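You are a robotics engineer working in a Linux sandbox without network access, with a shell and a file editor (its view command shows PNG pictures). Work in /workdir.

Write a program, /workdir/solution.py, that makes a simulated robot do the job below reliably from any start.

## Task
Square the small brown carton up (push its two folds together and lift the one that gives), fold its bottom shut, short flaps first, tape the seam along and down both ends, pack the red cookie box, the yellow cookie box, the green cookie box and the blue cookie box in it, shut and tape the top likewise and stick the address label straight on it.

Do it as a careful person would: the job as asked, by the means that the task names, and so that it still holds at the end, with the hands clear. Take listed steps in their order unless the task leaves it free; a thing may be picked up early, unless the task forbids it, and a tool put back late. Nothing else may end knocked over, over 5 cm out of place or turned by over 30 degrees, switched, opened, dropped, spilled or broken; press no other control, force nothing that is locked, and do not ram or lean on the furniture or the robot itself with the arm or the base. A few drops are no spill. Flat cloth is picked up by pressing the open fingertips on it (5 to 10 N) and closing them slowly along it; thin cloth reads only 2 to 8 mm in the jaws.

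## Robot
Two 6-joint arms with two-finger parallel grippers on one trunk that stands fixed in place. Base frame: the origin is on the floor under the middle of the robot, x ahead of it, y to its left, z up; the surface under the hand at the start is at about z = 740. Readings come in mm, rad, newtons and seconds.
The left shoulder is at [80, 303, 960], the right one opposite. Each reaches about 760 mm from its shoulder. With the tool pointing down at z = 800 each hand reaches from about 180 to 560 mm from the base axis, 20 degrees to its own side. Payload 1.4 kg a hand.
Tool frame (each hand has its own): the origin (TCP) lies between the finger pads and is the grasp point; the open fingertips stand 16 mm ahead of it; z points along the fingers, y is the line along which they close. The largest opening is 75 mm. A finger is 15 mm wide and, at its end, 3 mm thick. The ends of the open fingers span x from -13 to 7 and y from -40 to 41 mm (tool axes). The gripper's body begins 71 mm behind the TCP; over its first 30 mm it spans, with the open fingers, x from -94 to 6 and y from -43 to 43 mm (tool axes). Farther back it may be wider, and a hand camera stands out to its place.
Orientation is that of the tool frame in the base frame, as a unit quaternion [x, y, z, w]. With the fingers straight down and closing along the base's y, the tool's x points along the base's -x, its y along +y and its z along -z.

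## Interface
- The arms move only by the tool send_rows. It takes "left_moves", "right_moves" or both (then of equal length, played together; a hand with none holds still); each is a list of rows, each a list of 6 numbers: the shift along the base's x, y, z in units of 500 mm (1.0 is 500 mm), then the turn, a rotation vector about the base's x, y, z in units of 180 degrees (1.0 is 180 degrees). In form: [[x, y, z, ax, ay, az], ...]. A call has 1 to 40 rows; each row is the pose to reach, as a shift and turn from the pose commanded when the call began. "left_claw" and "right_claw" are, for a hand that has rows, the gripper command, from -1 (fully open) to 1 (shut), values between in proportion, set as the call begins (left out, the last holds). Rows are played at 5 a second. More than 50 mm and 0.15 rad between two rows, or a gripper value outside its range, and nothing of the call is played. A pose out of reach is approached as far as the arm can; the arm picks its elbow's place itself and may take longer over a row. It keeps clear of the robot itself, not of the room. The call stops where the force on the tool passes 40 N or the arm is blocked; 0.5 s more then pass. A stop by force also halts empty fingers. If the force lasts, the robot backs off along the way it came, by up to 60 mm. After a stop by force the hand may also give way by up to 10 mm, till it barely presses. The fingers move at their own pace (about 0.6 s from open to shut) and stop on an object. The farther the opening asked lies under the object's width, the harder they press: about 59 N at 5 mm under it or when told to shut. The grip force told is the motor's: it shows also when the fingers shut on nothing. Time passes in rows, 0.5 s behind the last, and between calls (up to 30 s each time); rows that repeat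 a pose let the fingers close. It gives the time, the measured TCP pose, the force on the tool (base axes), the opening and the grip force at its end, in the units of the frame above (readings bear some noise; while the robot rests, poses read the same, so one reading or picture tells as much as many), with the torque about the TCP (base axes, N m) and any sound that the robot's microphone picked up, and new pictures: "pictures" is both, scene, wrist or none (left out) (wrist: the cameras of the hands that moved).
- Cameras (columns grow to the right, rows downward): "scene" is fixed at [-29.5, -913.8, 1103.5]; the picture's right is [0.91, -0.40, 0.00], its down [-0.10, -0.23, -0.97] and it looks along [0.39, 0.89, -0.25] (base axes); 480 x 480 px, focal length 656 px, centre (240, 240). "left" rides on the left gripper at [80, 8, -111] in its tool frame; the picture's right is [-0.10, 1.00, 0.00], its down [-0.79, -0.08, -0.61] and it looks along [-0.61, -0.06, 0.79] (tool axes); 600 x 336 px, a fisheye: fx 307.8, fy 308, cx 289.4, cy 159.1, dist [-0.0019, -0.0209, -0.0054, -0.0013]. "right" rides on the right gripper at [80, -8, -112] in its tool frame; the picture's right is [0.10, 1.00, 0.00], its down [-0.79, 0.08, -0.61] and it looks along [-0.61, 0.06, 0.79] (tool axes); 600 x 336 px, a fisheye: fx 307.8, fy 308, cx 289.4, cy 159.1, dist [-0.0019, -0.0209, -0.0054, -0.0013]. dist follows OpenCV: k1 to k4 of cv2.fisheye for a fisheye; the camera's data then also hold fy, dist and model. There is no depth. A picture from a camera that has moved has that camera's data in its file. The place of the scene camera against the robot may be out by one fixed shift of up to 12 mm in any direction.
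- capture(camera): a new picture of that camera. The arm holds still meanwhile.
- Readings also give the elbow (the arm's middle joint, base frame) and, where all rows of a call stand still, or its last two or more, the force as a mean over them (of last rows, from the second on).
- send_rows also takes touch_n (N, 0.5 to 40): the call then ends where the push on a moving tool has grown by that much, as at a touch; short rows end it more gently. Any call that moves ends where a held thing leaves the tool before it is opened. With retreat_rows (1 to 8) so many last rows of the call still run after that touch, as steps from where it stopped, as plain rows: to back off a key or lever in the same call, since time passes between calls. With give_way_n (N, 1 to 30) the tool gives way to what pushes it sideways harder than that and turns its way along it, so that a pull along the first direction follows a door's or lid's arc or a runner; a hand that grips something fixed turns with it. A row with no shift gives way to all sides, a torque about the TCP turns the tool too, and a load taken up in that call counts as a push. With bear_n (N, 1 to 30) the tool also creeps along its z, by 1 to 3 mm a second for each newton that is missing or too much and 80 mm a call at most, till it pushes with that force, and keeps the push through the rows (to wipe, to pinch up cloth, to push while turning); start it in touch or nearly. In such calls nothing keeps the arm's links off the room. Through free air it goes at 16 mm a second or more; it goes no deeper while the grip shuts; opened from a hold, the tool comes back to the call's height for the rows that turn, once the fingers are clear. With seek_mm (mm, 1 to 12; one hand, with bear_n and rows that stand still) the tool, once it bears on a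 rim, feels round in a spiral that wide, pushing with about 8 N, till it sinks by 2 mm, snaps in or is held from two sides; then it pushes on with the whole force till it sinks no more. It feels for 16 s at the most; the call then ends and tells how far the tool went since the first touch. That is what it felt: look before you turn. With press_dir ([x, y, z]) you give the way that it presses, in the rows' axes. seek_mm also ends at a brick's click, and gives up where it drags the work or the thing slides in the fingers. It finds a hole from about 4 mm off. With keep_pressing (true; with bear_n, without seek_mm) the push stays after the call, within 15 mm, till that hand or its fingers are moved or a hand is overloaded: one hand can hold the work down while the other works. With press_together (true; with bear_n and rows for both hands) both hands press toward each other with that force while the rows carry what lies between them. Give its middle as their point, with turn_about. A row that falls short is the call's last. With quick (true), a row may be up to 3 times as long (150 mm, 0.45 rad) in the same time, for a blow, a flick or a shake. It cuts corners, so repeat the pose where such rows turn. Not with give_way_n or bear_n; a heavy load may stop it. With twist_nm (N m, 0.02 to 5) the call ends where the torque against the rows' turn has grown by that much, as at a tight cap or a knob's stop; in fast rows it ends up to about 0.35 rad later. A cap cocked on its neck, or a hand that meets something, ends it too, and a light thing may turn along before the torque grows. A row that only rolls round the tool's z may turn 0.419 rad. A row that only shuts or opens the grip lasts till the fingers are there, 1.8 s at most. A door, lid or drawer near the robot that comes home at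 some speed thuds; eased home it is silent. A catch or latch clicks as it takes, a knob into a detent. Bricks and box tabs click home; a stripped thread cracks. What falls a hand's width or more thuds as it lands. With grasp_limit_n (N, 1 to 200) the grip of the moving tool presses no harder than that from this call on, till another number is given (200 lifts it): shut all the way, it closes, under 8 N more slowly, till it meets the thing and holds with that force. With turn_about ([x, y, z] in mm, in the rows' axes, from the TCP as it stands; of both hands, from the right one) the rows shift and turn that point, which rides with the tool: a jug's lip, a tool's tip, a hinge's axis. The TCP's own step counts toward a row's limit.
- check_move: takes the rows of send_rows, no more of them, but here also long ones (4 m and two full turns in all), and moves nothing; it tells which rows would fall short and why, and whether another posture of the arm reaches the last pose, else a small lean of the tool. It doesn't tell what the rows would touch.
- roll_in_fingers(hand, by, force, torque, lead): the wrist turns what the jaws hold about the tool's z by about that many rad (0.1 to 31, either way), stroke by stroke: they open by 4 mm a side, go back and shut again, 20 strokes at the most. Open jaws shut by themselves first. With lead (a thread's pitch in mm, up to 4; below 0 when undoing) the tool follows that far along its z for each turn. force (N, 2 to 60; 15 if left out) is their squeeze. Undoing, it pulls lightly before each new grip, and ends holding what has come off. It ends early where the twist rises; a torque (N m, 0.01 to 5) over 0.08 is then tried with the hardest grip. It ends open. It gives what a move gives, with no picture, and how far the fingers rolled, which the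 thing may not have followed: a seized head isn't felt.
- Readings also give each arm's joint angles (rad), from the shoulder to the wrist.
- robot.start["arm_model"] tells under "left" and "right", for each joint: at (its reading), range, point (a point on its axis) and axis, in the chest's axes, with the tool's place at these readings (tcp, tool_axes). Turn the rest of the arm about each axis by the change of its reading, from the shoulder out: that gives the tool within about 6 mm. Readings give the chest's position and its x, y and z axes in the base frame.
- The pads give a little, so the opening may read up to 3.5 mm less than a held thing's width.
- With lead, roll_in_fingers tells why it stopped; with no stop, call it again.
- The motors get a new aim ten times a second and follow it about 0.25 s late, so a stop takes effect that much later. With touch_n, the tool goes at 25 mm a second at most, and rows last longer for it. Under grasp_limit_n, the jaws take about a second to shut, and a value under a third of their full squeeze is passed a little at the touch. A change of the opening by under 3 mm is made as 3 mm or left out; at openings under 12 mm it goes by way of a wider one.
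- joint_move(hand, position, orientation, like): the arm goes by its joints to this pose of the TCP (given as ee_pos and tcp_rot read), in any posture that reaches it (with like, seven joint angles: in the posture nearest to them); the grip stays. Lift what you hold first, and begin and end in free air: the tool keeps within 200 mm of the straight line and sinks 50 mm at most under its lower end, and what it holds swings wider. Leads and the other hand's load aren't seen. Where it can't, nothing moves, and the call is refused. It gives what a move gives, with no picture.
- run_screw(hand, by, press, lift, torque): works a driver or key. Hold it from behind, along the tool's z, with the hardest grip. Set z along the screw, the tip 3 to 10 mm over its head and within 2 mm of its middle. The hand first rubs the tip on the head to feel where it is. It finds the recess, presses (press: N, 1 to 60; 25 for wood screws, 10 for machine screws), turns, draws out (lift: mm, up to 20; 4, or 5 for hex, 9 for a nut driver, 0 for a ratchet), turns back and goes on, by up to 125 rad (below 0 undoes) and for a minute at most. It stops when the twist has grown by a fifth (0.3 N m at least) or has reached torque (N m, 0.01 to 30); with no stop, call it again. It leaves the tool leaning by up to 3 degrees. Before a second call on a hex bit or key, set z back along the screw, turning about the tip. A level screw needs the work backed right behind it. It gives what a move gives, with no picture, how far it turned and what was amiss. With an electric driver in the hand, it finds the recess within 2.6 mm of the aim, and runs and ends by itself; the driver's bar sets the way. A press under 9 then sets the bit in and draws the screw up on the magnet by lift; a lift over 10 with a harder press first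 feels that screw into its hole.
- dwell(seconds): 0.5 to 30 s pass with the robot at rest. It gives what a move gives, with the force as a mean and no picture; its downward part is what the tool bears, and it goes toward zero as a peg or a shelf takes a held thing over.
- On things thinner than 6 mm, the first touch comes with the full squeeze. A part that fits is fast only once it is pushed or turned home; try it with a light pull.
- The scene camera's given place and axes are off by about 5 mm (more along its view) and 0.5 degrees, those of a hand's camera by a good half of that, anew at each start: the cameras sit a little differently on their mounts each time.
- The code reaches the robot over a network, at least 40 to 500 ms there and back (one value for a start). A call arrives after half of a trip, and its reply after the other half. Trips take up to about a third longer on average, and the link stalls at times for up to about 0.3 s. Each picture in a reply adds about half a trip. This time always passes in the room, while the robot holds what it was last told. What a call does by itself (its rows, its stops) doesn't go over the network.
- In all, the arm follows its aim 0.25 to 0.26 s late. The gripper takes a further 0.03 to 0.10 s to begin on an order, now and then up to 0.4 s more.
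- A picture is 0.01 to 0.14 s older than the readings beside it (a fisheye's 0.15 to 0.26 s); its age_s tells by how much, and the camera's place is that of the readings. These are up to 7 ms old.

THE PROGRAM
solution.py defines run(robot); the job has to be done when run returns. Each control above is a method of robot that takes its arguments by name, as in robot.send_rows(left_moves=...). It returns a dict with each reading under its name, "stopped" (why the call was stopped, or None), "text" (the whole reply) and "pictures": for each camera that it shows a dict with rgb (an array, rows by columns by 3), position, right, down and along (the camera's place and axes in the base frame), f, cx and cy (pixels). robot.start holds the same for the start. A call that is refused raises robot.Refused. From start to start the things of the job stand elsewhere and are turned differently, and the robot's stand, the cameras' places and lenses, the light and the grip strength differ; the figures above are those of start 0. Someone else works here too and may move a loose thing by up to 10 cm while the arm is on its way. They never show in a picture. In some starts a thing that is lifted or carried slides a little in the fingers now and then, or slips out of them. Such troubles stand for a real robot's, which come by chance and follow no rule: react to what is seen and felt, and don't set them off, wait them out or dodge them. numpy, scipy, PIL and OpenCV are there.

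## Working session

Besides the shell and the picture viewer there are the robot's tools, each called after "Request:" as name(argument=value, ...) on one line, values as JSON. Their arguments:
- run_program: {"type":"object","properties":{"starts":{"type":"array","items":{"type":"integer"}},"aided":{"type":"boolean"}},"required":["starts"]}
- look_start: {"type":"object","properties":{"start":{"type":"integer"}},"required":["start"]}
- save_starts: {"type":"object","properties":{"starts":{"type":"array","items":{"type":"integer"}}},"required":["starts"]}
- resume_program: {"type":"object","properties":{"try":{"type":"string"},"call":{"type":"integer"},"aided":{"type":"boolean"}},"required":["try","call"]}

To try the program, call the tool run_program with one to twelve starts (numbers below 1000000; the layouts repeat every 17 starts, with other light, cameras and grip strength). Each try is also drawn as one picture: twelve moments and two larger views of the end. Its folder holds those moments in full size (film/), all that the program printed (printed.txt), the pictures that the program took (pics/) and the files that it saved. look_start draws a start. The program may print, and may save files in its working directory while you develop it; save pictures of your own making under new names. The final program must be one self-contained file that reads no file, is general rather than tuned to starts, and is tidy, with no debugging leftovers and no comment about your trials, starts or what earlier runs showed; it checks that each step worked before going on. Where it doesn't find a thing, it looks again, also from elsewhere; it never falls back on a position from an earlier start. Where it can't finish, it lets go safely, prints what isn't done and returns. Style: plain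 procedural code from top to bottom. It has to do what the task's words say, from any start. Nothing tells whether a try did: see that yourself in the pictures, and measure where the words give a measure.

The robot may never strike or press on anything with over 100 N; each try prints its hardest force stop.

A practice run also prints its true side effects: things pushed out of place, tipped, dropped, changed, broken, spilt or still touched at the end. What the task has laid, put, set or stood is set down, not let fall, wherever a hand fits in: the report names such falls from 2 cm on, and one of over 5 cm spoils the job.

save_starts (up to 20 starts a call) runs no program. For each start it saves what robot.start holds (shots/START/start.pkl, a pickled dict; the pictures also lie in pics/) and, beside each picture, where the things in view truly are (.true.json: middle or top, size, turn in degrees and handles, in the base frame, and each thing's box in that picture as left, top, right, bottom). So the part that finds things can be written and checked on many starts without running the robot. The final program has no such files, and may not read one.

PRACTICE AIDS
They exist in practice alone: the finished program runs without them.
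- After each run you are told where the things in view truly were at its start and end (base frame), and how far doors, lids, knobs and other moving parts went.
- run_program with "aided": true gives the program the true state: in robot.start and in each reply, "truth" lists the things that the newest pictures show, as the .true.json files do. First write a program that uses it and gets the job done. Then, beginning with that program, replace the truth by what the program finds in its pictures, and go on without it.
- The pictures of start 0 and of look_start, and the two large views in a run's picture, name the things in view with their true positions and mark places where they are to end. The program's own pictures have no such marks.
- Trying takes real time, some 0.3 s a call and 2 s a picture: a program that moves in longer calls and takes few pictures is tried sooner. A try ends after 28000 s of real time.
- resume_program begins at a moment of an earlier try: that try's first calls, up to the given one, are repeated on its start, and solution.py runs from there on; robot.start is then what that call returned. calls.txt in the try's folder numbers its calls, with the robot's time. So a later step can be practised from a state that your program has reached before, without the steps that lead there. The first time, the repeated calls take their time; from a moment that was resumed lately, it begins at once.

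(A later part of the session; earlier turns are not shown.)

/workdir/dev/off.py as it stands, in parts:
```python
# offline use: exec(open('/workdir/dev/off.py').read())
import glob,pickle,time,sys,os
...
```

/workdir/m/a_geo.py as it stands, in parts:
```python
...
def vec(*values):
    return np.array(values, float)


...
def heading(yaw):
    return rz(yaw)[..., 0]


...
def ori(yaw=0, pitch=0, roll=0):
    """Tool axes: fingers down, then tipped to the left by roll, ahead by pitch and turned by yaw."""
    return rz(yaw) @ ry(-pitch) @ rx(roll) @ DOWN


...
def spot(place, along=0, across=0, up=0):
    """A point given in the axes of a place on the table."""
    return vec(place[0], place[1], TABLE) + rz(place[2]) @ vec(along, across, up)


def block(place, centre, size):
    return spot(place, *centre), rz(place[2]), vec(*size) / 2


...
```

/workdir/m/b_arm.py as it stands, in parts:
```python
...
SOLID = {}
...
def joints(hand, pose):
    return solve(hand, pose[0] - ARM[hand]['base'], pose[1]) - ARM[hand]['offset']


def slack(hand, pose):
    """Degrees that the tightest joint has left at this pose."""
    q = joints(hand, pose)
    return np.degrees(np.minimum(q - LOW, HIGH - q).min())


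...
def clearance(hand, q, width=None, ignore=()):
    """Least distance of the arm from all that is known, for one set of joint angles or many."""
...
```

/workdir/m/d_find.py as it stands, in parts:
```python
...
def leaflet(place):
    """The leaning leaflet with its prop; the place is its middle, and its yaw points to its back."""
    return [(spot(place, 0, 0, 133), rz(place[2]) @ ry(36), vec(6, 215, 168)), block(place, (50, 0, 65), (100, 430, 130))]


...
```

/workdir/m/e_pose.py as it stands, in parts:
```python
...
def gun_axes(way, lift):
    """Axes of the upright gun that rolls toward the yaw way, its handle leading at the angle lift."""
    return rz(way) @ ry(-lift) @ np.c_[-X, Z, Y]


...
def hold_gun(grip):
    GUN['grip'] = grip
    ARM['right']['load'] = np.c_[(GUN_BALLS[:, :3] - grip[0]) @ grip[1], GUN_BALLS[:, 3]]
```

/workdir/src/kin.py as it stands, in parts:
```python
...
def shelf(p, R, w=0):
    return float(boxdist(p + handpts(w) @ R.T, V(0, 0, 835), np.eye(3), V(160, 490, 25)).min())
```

```bash
cd /workdir
cut -c1-110 runs/069_start0/printed.txt | tail -14; cat > /tmp/t2.py <<'E'
exec(open('/workdir/dev/off.py').read())
SOLID['leaflet']=leaflet((640,-30,0)); SOLID['trunk']=[block((0,0,0),(0,0,95),(320,980,50)),block((0,0,0),(15,0,600),(80,80,1000))]+[block((0,0,0),(70,300*s,200),(110,110,160)) for s in (1,)]
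def ev(h,L,w=20,ig=('arm',)):
    s=min(slack(h,p) for p in L)
    return s, clearance(h,np.array([joints(h,p) for p in L]),w,ig).min() if s>0 else -99
for a in range(-130,1,10):
  o='%4d'%a
  for rim in (175,103):
    res=[]
    for p in (-30,-15,0,15):
      hold_gun((vec(-40,-18,0),ori(180,-p))); dp,dR=GUN['grip']
      for cx in (360,385,410,435):
        for cy in (-80,-40,0,40,80):
            m=heading(a+180); c=spot((cx,cy,a),up=rim+3)
            T=ev('right',[(c+m*s+Z*z+G@(dp-ROLLER),G@dR) for s,z,e in ((-125,-50,78),(-114,0,62),(-50,11,55),(50,11,50),(114,0,42),(114,-55,30),(114,-55,52)) for G in [gun_axes(a+180,e)]],22)
            res.append((round(min(T[0],T[1]/1.5)),round(T[0]),round(T[1]),p,cx,cy))
    res.sort(reverse=True); o+=' | '+' '.join(str(r[1:]).replace(' ','') for r in res[:2]+[r for r in res if r[5]>=0 and r[4]<=410][:1])
  print(o)
E
python3 /tmp/t2.py
```

```text
#138  rol [104.  -0.   9.] e46 ln0 F[-0.  0.  2.] d[-4.  1. -0.] in [353. -58. 909.] y-153 t90 th=89.8 Ft=-7 
#139  rol [114.   0.   6.] e46 ln0 F[1. 0. 2.] d[-4.  2. -0.] in [353. -58. 909.] y-153 t90 th=89.8 Ft=-7 
#140  rol [118.  -1.  -0.] e45 ln-0 F[-0. -1.  2.] d[-4.  2. -1.] in [353. -58. 909.] y-153 t90 th=89.8 Ft=-7 
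#141  rol [116.   1. -11.] e42 ln0 F[-1.  0.  2.] d[-5.  2. -1.] in [353. -58. 909.] y-153 t90 th=89.8 Ft=-7 
   heard: rip #142  rol [113.   3. -12.] e39 ln1 F[ 3. -0.  2.] d[-6.  4. -0.] in [353. -58. 910.] y-153 t90 t
   heard: rip #143  rol [114.  -1. -26.] e38 ln-0 F[ 3. -1.  2.] d[-4.  5.  0.] in [353. -58. 910.] y-153 t90 
#144  rol [116.  -2. -43.] e36 ln-1 F[ 3. -1.  3.] d[-3.  5.  0.] in [353. -58. 910.] y-153 t90 th=89.8 Ft=-8 
#145  rol [116.  -3. -55.] e37 ln-2 F[ 3. -1.  3.] d[-3.  5.  1.] in [353. -58. 910.] y-153 t90 th=89.8 Ft=-8 
#147  rol [113.  -5. -54.] e43 ln-1 F[ 5. -1.  1.] d[-4.  2.  0.] in [353. -58. 910.] y-153 t90 th=89.8 Ft=-8 
   heard: snap #148  rol [116.  -8. -53.] e50 ln-2 F[6. 0. 1.] d[-2.  1. -0.] in [353. -58. 910.] y-153 t90 th
#149  rol [118.  -6. -56.] e51 ln-2 F[-0.  0.  2.] d[-2.  1. -1.] in [353. -59. 910.] y-153 t90 th=89.8 Ft=-8 
#150  rol [134.  -3. -53.] e50 ln-1 F[-1.  1.  2.] d[-2.  2. -1.] in [353. -59. 910.] y-153 t90 th=89.8 Ft=-8 
calls 151
-130 | (-56,-99,15,435,-80) (-59,-99,15,435,-40) (-67,-99,15,410,0) | (-51,-99,15,435,-80) (-53,-99,15,410,-80) (-59,-99,15,410,0)
-120 | (-14,-99,0,435,0) (-14,-99,0,435,-40) (-55,-99,15,410,0) | (-14,-99,0,435,0) (-14,-99,0,435,-40) (-50,-99,15,410,0)
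-110 | (1,74,0,360,-80) (-9,-99,-15,435,-80) (-14,-99,0,410,80) | (2,26,0,360,-80) (-14,-99,15,435,-80) (-14,-99,0,410,80)
-100 | (12,84,0,410,-80) (10,74,0,385,-80) (-14,-99,15,410,0) | (12,40,0,410,-80) (10,39,0,435,-80) (-14,-99,15,410,40)
 -90 | (20,75,0,435,-80) (17,61,0,410,-80) (4,63,-15,410,0) | (17,40,0,435,-40) (16,40,0,435,-80) (-4,-99,0,360,0)
 -80 | (26,55,0,435,-80) (25,51,0,435,-40) (22,21,0,410,0) | (23,39,0,435,0) (22,40,0,435,-40) (22,21,0,410,0)
 -70 | (32,34,0,435,-40) (27,34,0,435,-80) (11,27,-15,410,0) | (22,33,0,435,-40) (22,33,0,435,-80) (22,1,0,410,0)
 -60 | (28,20,0,435,-80) (13,26,-15,435,40) (12,10,-15,410,40) | (20,21,0,435,-40) (14,23,0,435,-80) (23,4,0,410,0)
 -50 | (12,18,-15,435,0) (13,14,-15,435,40) (10,2,-15,410,0) | (5,10,0,435,-80) (11,6,0,435,-40) (24,-12,0,410,40)
 -40 | (11,13,-15,435,40) (6,18,-15,435,0) (5,0,-15,410,0) | (2,1,0,435,-40) (2,1,-15,435,80) (8,-21,0,410,0)
 -30 | (12,19,0,435,-80) (16,5,0,435,-40) (4,2,-15,410,40) | (5,-6,0,435,40) (11,-9,0,435,80) (5,-25,0,410,40)
 -20 | (9,18,0,435,-40) (15,13,0,435,0) (2,12,-15,410,80) | (2,-1,0,435,80) (0,3,15,435,-80) (2,-19,0,410,80)
 -10 | (16,24,0,435,80) (14,15,0,435,40) (16,0,0,410,80) | (2,-2,15,435,0) (7,-7,15,435,40) (2,-20,15,410,0)
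   0 | (13,23,0,435,80) (17,9,15,435,80) (11,-2,0,410,80) | (5,-3,15,435,80) (4,-16,15,410,80) (4,-16,15,410,80)
```

```bash
cd /workdir && ls && wc -l m/*.py dev/*.py tools/*.py src/*.py && cat m/a_geo.py m/b_arm.py
```

```text
dev
m
pics
runs
shots
solution.py
src
start0
tools
view
  191 m/a_geo.py
  207 m/b_arm.py
  206 m/c_eye.py
  148 m/d_find.py
   59 m/e_pose.py
    3 m/z_run.py
   69 dev/dev.py
   24 dev/off.py
    8 tools/b.py
   57 tools/cal1.py
   39 tools/cal2.py
   36 tools/cal3.py
   36 tools/camfit.py
    5 tools/e.py
   34 tools/gunview.py
   45 tools/held.py
   28 tools/iks.py
   25 tools/iks2.py
   12 tools/lay.py
   14 tools/mk.py
   12 tools/mont.py
   20 tools/sq.py
   18 tools/top.py
   20 tools/tr.py
   20 tools/v.py
   12 tools/z.py
   79 src/kin.py
  153 src/lib0.py
  281 src/lib1.py
    4 src/p1.py
 1865 total
"""Erects, tapes, fills, shuts and labels a small carton with two arms.

Lengths are in mm, forces in N, joint angles in rad and all other angles in degrees.
A pose is (position, axes), a place is (x, y, yaw) and a box is (centre, axes, half size).
"""
import cv2
import numpy as np
from scipy.ndimage import map_coordinates
from scipy.optimize import least_squares
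from scipy.spatial.transform import Rotation

HANDS = ('left', 'right')
OTHER = {'left': 'right', 'right': 'left'}
SIDE = {'left': 1, 'right': -1}
TABLE = 740.
X, Y, Z = np.eye(3)
DOWN = np.diag([-1., 1, -1])


# ---------------------------------------------------------------- geometry

def vec(*values):
    return np.array(values, float)


def length(v):
    return np.linalg.norm(v, axis=-1)


def unit(v):
    return v / length(v)[..., None]


def wrap(angle, period=360):
    return (angle + period / 2) % period - period / 2


def spin(axis, radians):
    """Rotation matrices about one coordinate axis."""
    i, j = (axis + 1) % 3, (axis + 2) % 3
    R = np.zeros(np.shape(radians) + (3, 3))
    R[..., axis, axis] = 1
    R[..., i, i] = R[..., j, j] = np.cos(radians)
    R[..., j, i] = np.sin(radians)
    R[..., i, j] = -R[..., j, i]
    return R


def rx(angle):
    return spin(0, np.radians(angle))


def ry(angle):
    return spin(1, np.radians(angle))


def rz(angle):
    return spin(2, np.radians(angle))


def heading(yaw):
    return rz(yaw)[..., 0]


def yaw_of(v):
    return np.degrees(np.arctan2(v[1], v[0]))


def rotvec(R):
    return Rotation.from_matrix(R).as_rotvec()


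def rotation(v):
    return Rotation.from_rotvec(v).as_matrix()


def ori(yaw=0, pitch=0, roll=0):
    """Tool axes: fingers down, then tipped to the left by roll, ahead by pitch and turned by yaw."""
    return rz(yaw) @ ry(-pitch) @ rx(roll) @ DOWN


def axes(z, x):
    z = unit(z)
    x = unit(x - z * (x @ z))
    return np.c_[x, np.cross(z, x), z]


def tip(point, R):
    """The pose that has the fingertips at this point."""
    return point - 16 * R[:, 2], R


def spot(place, along=0, across=0, up=0):
    """A point given in the axes of a place on the table."""
    return vec(place[0], place[1], TABLE) + rz(place[2]) @ vec(along, across, up)


def block(place, centre, size):
    return spot(place, *centre), rz(place[2]), vec(*size) / 2


def box_distance(points, box):
    d = np.abs((points - box[0]) @ box[1]) - box[2]
    return length(np.maximum(d, 0)) + np.minimum(d.max(-1), 0)


def between(a, b, s):
    """The pose, with its joint preload, at the fraction s of the way from a to b."""
    return a[0] + (b[0] - a[0]) * s, rotation(rotvec(b[1] @ a[1].T) * s) @ a[1], a[2] + (b[2] - a[2]) * s


# ---------------------------------------------------------------- arm model

LOW = np.radians([-148, -42, 28, -88, 2, -118])
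HIGH = np.radians([173, 118, 175, 88, 178, 118])
JOINT_AXES = (2, 1, 1, 1, 2, 0)
JOINT_ZERO = np.radians([0, 0, 90, 0, 90, 0])
LINKS = np.array([(20, 0, 0), (0, 0, 264), (245, 0, 60), (74, 0, 0), (35.3, 0, 0), (131, 0, -44)])
STIFFNESS = vec(80, 80, 80, 10, 10, 10) * 1000
FRICTION = np.radians([.25, .6, .55, .4, .45, .35])
FINGER = np.array([(16, 2.5, -7), (4, 3.5, -15), (-8, 5, -25), (-18, 9, -35), (-36, 17, -55), (-52, 25, -97),
                   (-65, 25, -97)])


def shoulder(hand):
    return vec(60, 300 * SIDE[hand], 960)


def senses(hand):
    return vec(-SIDE[hand], 1, 1, 1, SIDE[hand], -SIDE[hand])


def frames(hand, q):
    """Poses of the six links and, last, of the tool; q may hold many sets of joint angles."""
    angles = (q - JOINT_ZERO) * senses(hand)
    p, R, out = shoulder(hand), np.eye(3), []
    for k in range(6):
        R = R @ spin(JOINT_AXES[k], angles[..., k])
        out.append((p, R))
        p = p + R @ LINKS[k]
    return out + [(p, R @ ry(90))]


def solve(hand, p, R):
    """Joint angles for a tool pose; beyond its reach the arm comes out stretched, outside its limits."""
    w = p - 166.3 * R[:, 2] - 44 * R[:, 0] - shoulder(hand)
    swing = np.arctan2(w[1], w[0])
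    R = spin(2, -swing) @ R
    yaw, pitch = np.arcsin(np.clip(R[1, 2], -1, 1)), np.arctan2(-R[2, 2], R[0, 2])
    r, z = np.hypot(w[0], w[1]) - 20 - 74 * np.cos(pitch), w[2] + 74 * np.sin(pitch)
    upper, fore = length(LINKS[1:3])
    elbow = np.arccos(np.clip((r * r + z * z - upper ** 2 - fore ** 2) / (2 * upper * fore), -1, 1))
    q2 = np.arctan2(r, z) - np.arctan2(fore * np.sin(elbow), upper + fore * np.cos(elbow))
    q3 = elbow + np.arctan2(60, 245) - np.pi / 2
    rest = (spin(1, pitch) @ spin(2, yaw)).T @ R
    angles = vec(swing, q2, q3, wrap(pitch - q2 - q3, 2 * np.pi), yaw, np.arctan2(rest[2, 1], rest[1, 1]))
    return angles * senses(hand) + JOINT_ZERO


def finger_points(opening, side):
    return np.array([(x, side * (opening / 2 + y), z) for z, thick, back in FINGER for x in (back, 7) for y in (0, thick)])


def hand_balls(opening):
    """Balls (x, y, z, radius) that fill the gripper and its camera, in the tool's axes."""
    balls = [(x, side * (opening + thick) / 2, z, thick / 2) for z, thick, back in FINGER[:-1] for side in (1, -1)
             for x in np.linspace(back + thick / 2, 7 - thick / 2, 2 + int(-back / 40))]
    balls += [(x, y, -77, 13) for x in (-85, -58, -32, -5) for y in (-31, 0, 31)]
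    balls += [(-44, 0, z, 31) for z in (-110, -135, -160, -185)]
    return np.array(balls + [(-84, 0, -105, 14), (15, 0, -125, 8), (50, 0, -125, 8), (90, 0, -124, 23)])


def carried(pose, balls):
    """Balls given in a pose's axes, in the base frame."""
    centres = pose[0][..., None, :] + balls[:, :3] @ np.swapaxes(pose[1], -1, -2)
    return np.concatenate([centres, np.broadcast_to(balls[:, 3:], centres.shape[:-1] + (1,))], -1)


def arm_balls(links):
    """Balls that fill the upper arm, and those that fill the forearm and wrist."""
    upper = carried(links[1], np.array([(0, 0, z, 45) for z in (0, 55, 110, 165, 215, 264)]))
    fore = carried(links[2], np.array([(x, 0, 60, 40) for x in (50, 100, 150, 200, 245)]))
    wrist = carried(links[3], np.array([(40, 0, 40, 36), (74, 0, 60, 38)]))
    return upper, np.concatenate([fore, wrist], -2)


def ball_gap(a, b):
    gaps = length(a[..., :, None, :3] - b[..., None, :, :3]) - a[..., :, None, 3] - b[..., None, :, 3]
    return gaps.min((-1, -2))


# ---------------------------------------------------------------- moving
# All poses are true ones: the joint offsets that the cameras find are taken out on the way to the robot.

ROBOT = {}
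NOW = {}
ARM = {}
PLACE = {}
SOLID = {}


def ask(control, **arguments):
    reply = getattr(ROBOT['link'], control)(**arguments)
    NOW.update(reply, heard=reply.get('heard') or '')
    return reply


def begin(robot):
    ROBOT['link'] = robot
    for store in (NOW, ARM, PLACE, SOLID):
        store.clear()
    NOW.update(robot.start)
    for hand in HANDS:
        ARM[hand] = dict(offset=np.zeros(6), base=np.zeros(3), mount=np.zeros(6), load=np.zeros((0, 4)))
        rest(hand)
    SOLID['table'] = [block((0, 0, 0), (0, 0, -200), (4000, 4000, 400))]
    SOLID['trunk'] = [block((0, 0, 0), (0, 0, 100), (350, 1000, 80)), block((0, 0, 0), (10, 0, 600), (100, 90, 1000))]


def read_joints(hand):
    return np.delete(NOW[hand + '_joint angles'], 2)


def pose_at(hand, q):
    p, R = frames(hand, q + ARM[hand]['offset'])[-1]
    return p + ARM[hand]['base'], R


def where(hand):
    return pose_at(hand, read_joints(hand))


def aim(hand):
    return ARM[hand]['aim'][:2]


def opening(hand):
    return NOW[hand + '_opening']


def joints(hand, pose):
    return solve(hand, pose[0] - ARM[hand]['base'], pose[1]) - ARM[hand]['offset']


def slack(hand, pose):
    """Degrees that the tightest joint has left at this pose."""
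    q = joints(hand, pose)
    return np.degrees(np.minimum(q - LOW, HIGH - q).min())


def rest(hand):
    """Take the measured pose as the commanded one, as the robot does after a stop."""
    sent = vec(*NOW[hand + '_ee_pos']), Rotation.from_quat(NOW[hand + '_tcp_rot']).as_matrix(), 0
    ARM[hand].update(sent=sent, aim=where(hand) + (0,), drift=np.zeros(6))


def pushing(hand, pose, *loads):
    """The pose with the preload at which the soft joints exert these (point, force) loads."""
    links = frames(hand, joints(hand, pose) + ARM[hand]['offset'])
    torque = [sum(np.cross(at - ARM[hand]['base'] - p, force) for at, force in loads) @ R[:, k]
              for (p, R), k in zip(links, JOINT_AXES)]
    return pose[0], pose[1], torque * senses(hand) / STIFFNESS


def pieces(starts, ends, step, turn):
    """Cut the moves of the hands into equally many pieces of at most step mm and turn degrees."""
    count = max(max(length(ends[h][0] - starts[h][0]) / step,
                    np.degrees(length(rotvec(ends[h][1] @ starts[h][1].T))) / turn) for h in ends)
    return [{h: between(starts[h], ends[h], s) for h in ends} for s in np.linspace(0, 1, int(count) + 2)[1:]]


def move(*goals, step=35, turn=7, hold=0, jaws=None, **options):
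    """Go straight through the goals, each a {hand: pose}, leading the joints by their friction.

    Raises RuntimeError if the robot stops on the way.
    """
    last = {h: ARM[h]['aim'] for h in goals[0]}
    sent = {h: ARM[h]['sent'] for h in last}
    before = {h: joints(h, last[h]) + last[h][2] for h in last}
    rows = []
    for goal in goals:
        goal = {h: (tuple(pose) + (0,))[:3] for h, pose in goal.items()}
        for piece in pieces(last, goal, step, turn):
            raw = {}
            for h, pose in piece.items():
                if slack(h, pose) < -6:
                    log('REACH', h, pose[0], np.degrees(joints(h, pose)))  #D
                    raise RuntimeError(f'a pose lies out of the {h} arm\'s reach')
                watch(h, pose)  #D
                q = joints(h, pose) + pose[2]
                ARM[h]['drift'] = np.clip(ARM[h]['drift'] + (q - before[h]) / np.radians(.2), -1, 1)
                before[h] = q
                raw[h] = frames(h, np.clip(q + FRICTION * ARM[h]['drift'], LOW + .01, HIGH - .01))[-1] + (0,)
            rows += pieces(sent, raw, 48, 8.3)
            sent = raw
        last = goal
    rows += rows[-1:] * hold
    options.update({h + '_claw': float(1 - width / 37.5) for h, width in (jaws or {}).items()})
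    for first in range(0, len(rows), 40):
        part = rows[first:first + 40]
        for h in last:
            p, R, _ = ARM[h]['sent']
            options[h + '_moves'] = [np.r_[(row[h][0] - p) / 500, rotvec(row[h][1] @ R.T) / np.pi].tolist() for row in part]
        reply = ask('send_rows', **options)
        if reply['stopped'] or 'out of reach' in reply['text']:
            for h in last:
                rest(h)
            raise RuntimeError(f'a move was stopped ({reply["stopped"] or "out of reach"})')
        for h in last:
            ARM[h].update(sent=part[-1][h], aim=last[h])


def go(hand, *poses, jaw=None, **options):
    move(*[{hand: pose} for pose in poses], jaws=None if jaw is None else {hand: jaw}, **options)


def shift(hand, by, **options):
    go(hand, (aim(hand)[0] + by, aim(hand)[1]), **options)


def grip(hand, width, force=200):
    """Set the jaws where the hand stands; gives the opening that they come to."""
    ask('send_rows', **{hand + '_moves': [[0.] * 6] * 4, hand + '_claw': float(1 - width / 37.5)}, grasp_limit_n=force)
    return opening(hand)


def body(hand, q, width=None):
    """Balls of the upper arm, of the forearm, and of the hand with what it holds."""
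    links = [(p + ARM[hand]['base'], R) for p, R in frames(hand, q + ARM[hand]['offset'])]
    tool = np.r_[hand_balls(opening(hand) if width is None else width), ARM[hand]['load']]
    return arm_balls(links) + (carried(links[-1], tool),)


def clearance(hand, q, width=None, ignore=()):
    """Least distance of the arm from all that is known, for one set of joint angles or many."""
    upper, fore, tool = body(hand, q, width)
    balls = np.concatenate([fore, tool], -2)
    gaps = [ball_gap(tool, upper)]
    if 'arm' not in ignore:
        other = np.concatenate(body(OTHER[hand], joints(OTHER[hand], aim(OTHER[hand]))))
        gaps.append(ball_gap(np.concatenate([upper, balls], -2), other) - 25)
    for name in set(SOLID) - set(ignore):
        gaps += [(box_distance(balls[..., :3], box) - balls[..., 3]).min(-1) for box in SOLID[name]]
    return np.min(gaps, 0)


def route(hand, start, goal, width, room):
    """Joint-space corners of a way that keeps room mm clear, or less near its ends; None if there is none."""
    ends = [(pose_at(hand, q)[0], q, clearance(hand, q, width)) for q in (start, goal)]

    def free(a, b):
        way = np.linspace(a, b, 3 + int(np.abs((b - a) * (2, 2, 2, 1, 1, .6)).max() / .06))
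        p = pose_at(hand, way)[0]
        need = np.min([gap - 1.5 + .12 * (length(p - at) + 40 * length(way - q)) for at, q, gap in ends], 0)
        return all((clearance(hand, way[k::4], width) > np.minimum(need[k::4], room)).all() for k in range(min(4, len(way))))

    if free(start, goal):
        return [goal]
    dice = np.random.default_rng(0)
    vias = [joints(hand, (p + Z * up - R[:, 2] * back, R)) for p, R in (pose_at(hand, start), pose_at(hand, goal))
            for up in (0, 40, 90, 150) for back in (0, 40, 90) if up or back]
    corners = np.array([start, goal, joints(hand, home(hand))])
    vias = np.r_[vias, dice.dirichlet((1, 1, .6), 300) @ corners + dice.normal(0, 1, (300, 6)) * dice.uniform(.1, .6, (300, 1))]
    vias = np.clip(vias, LOW + .06, HIGH - .06)
    vias = vias[clearance(hand, vias, width) > room]
    near_start, near_goal = [], []
    for via in vias[np.argsort(length(vias - start) + length(vias - goal))][:90]:
        a, b = free(start, via), free(via, goal)
        if a and b:
            return [via, goal]
        for first, second in [(via, v) for v in near_goal[-4:] if a] + [(v, via) for v in near_start[-4:] if b]:
            if free(first, second):
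                return [first, second, goal]
        near_start += [via] * a
        near_goal += [via] * b
    return None


def travel(hand, pose, jaw=None, **options):
    """Go to a pose by the joints, round all that is in the way."""
    start, goal = joints(hand, aim(hand)), joints(hand, pose)
    width = max(opening(hand), jaw or 0)
    corners = route(hand, start, goal, width, 28) or route(hand, start, goal, width, 12)
    if corners is None:
        log('NO WAY', hand, pose[0], why(hand, start, width), why(hand, goal, width))  #D
        raise RuntimeError(f'the {hand} arm finds no free way')
    poses = []
    for a, b in zip([start] + corners, corners):
        p = pose_at(hand, np.linspace(a, b, 9))[0]
        count = int(max(8 * length(np.diff(p, axis=0)).max() / 40, length(b - a) / .2)) + 2
        poses += [pose_at(hand, q) for q in np.linspace(a, b, count)[1:]]
    go(hand, *[p + tuple(pose[2:]) for p in poses], jaw=jaw, **{'step': 44, 'turn': 8, **options})


def home(hand):
    return vec(300, 300 * SIDE[hand], 1010), ori(0, 15)
```

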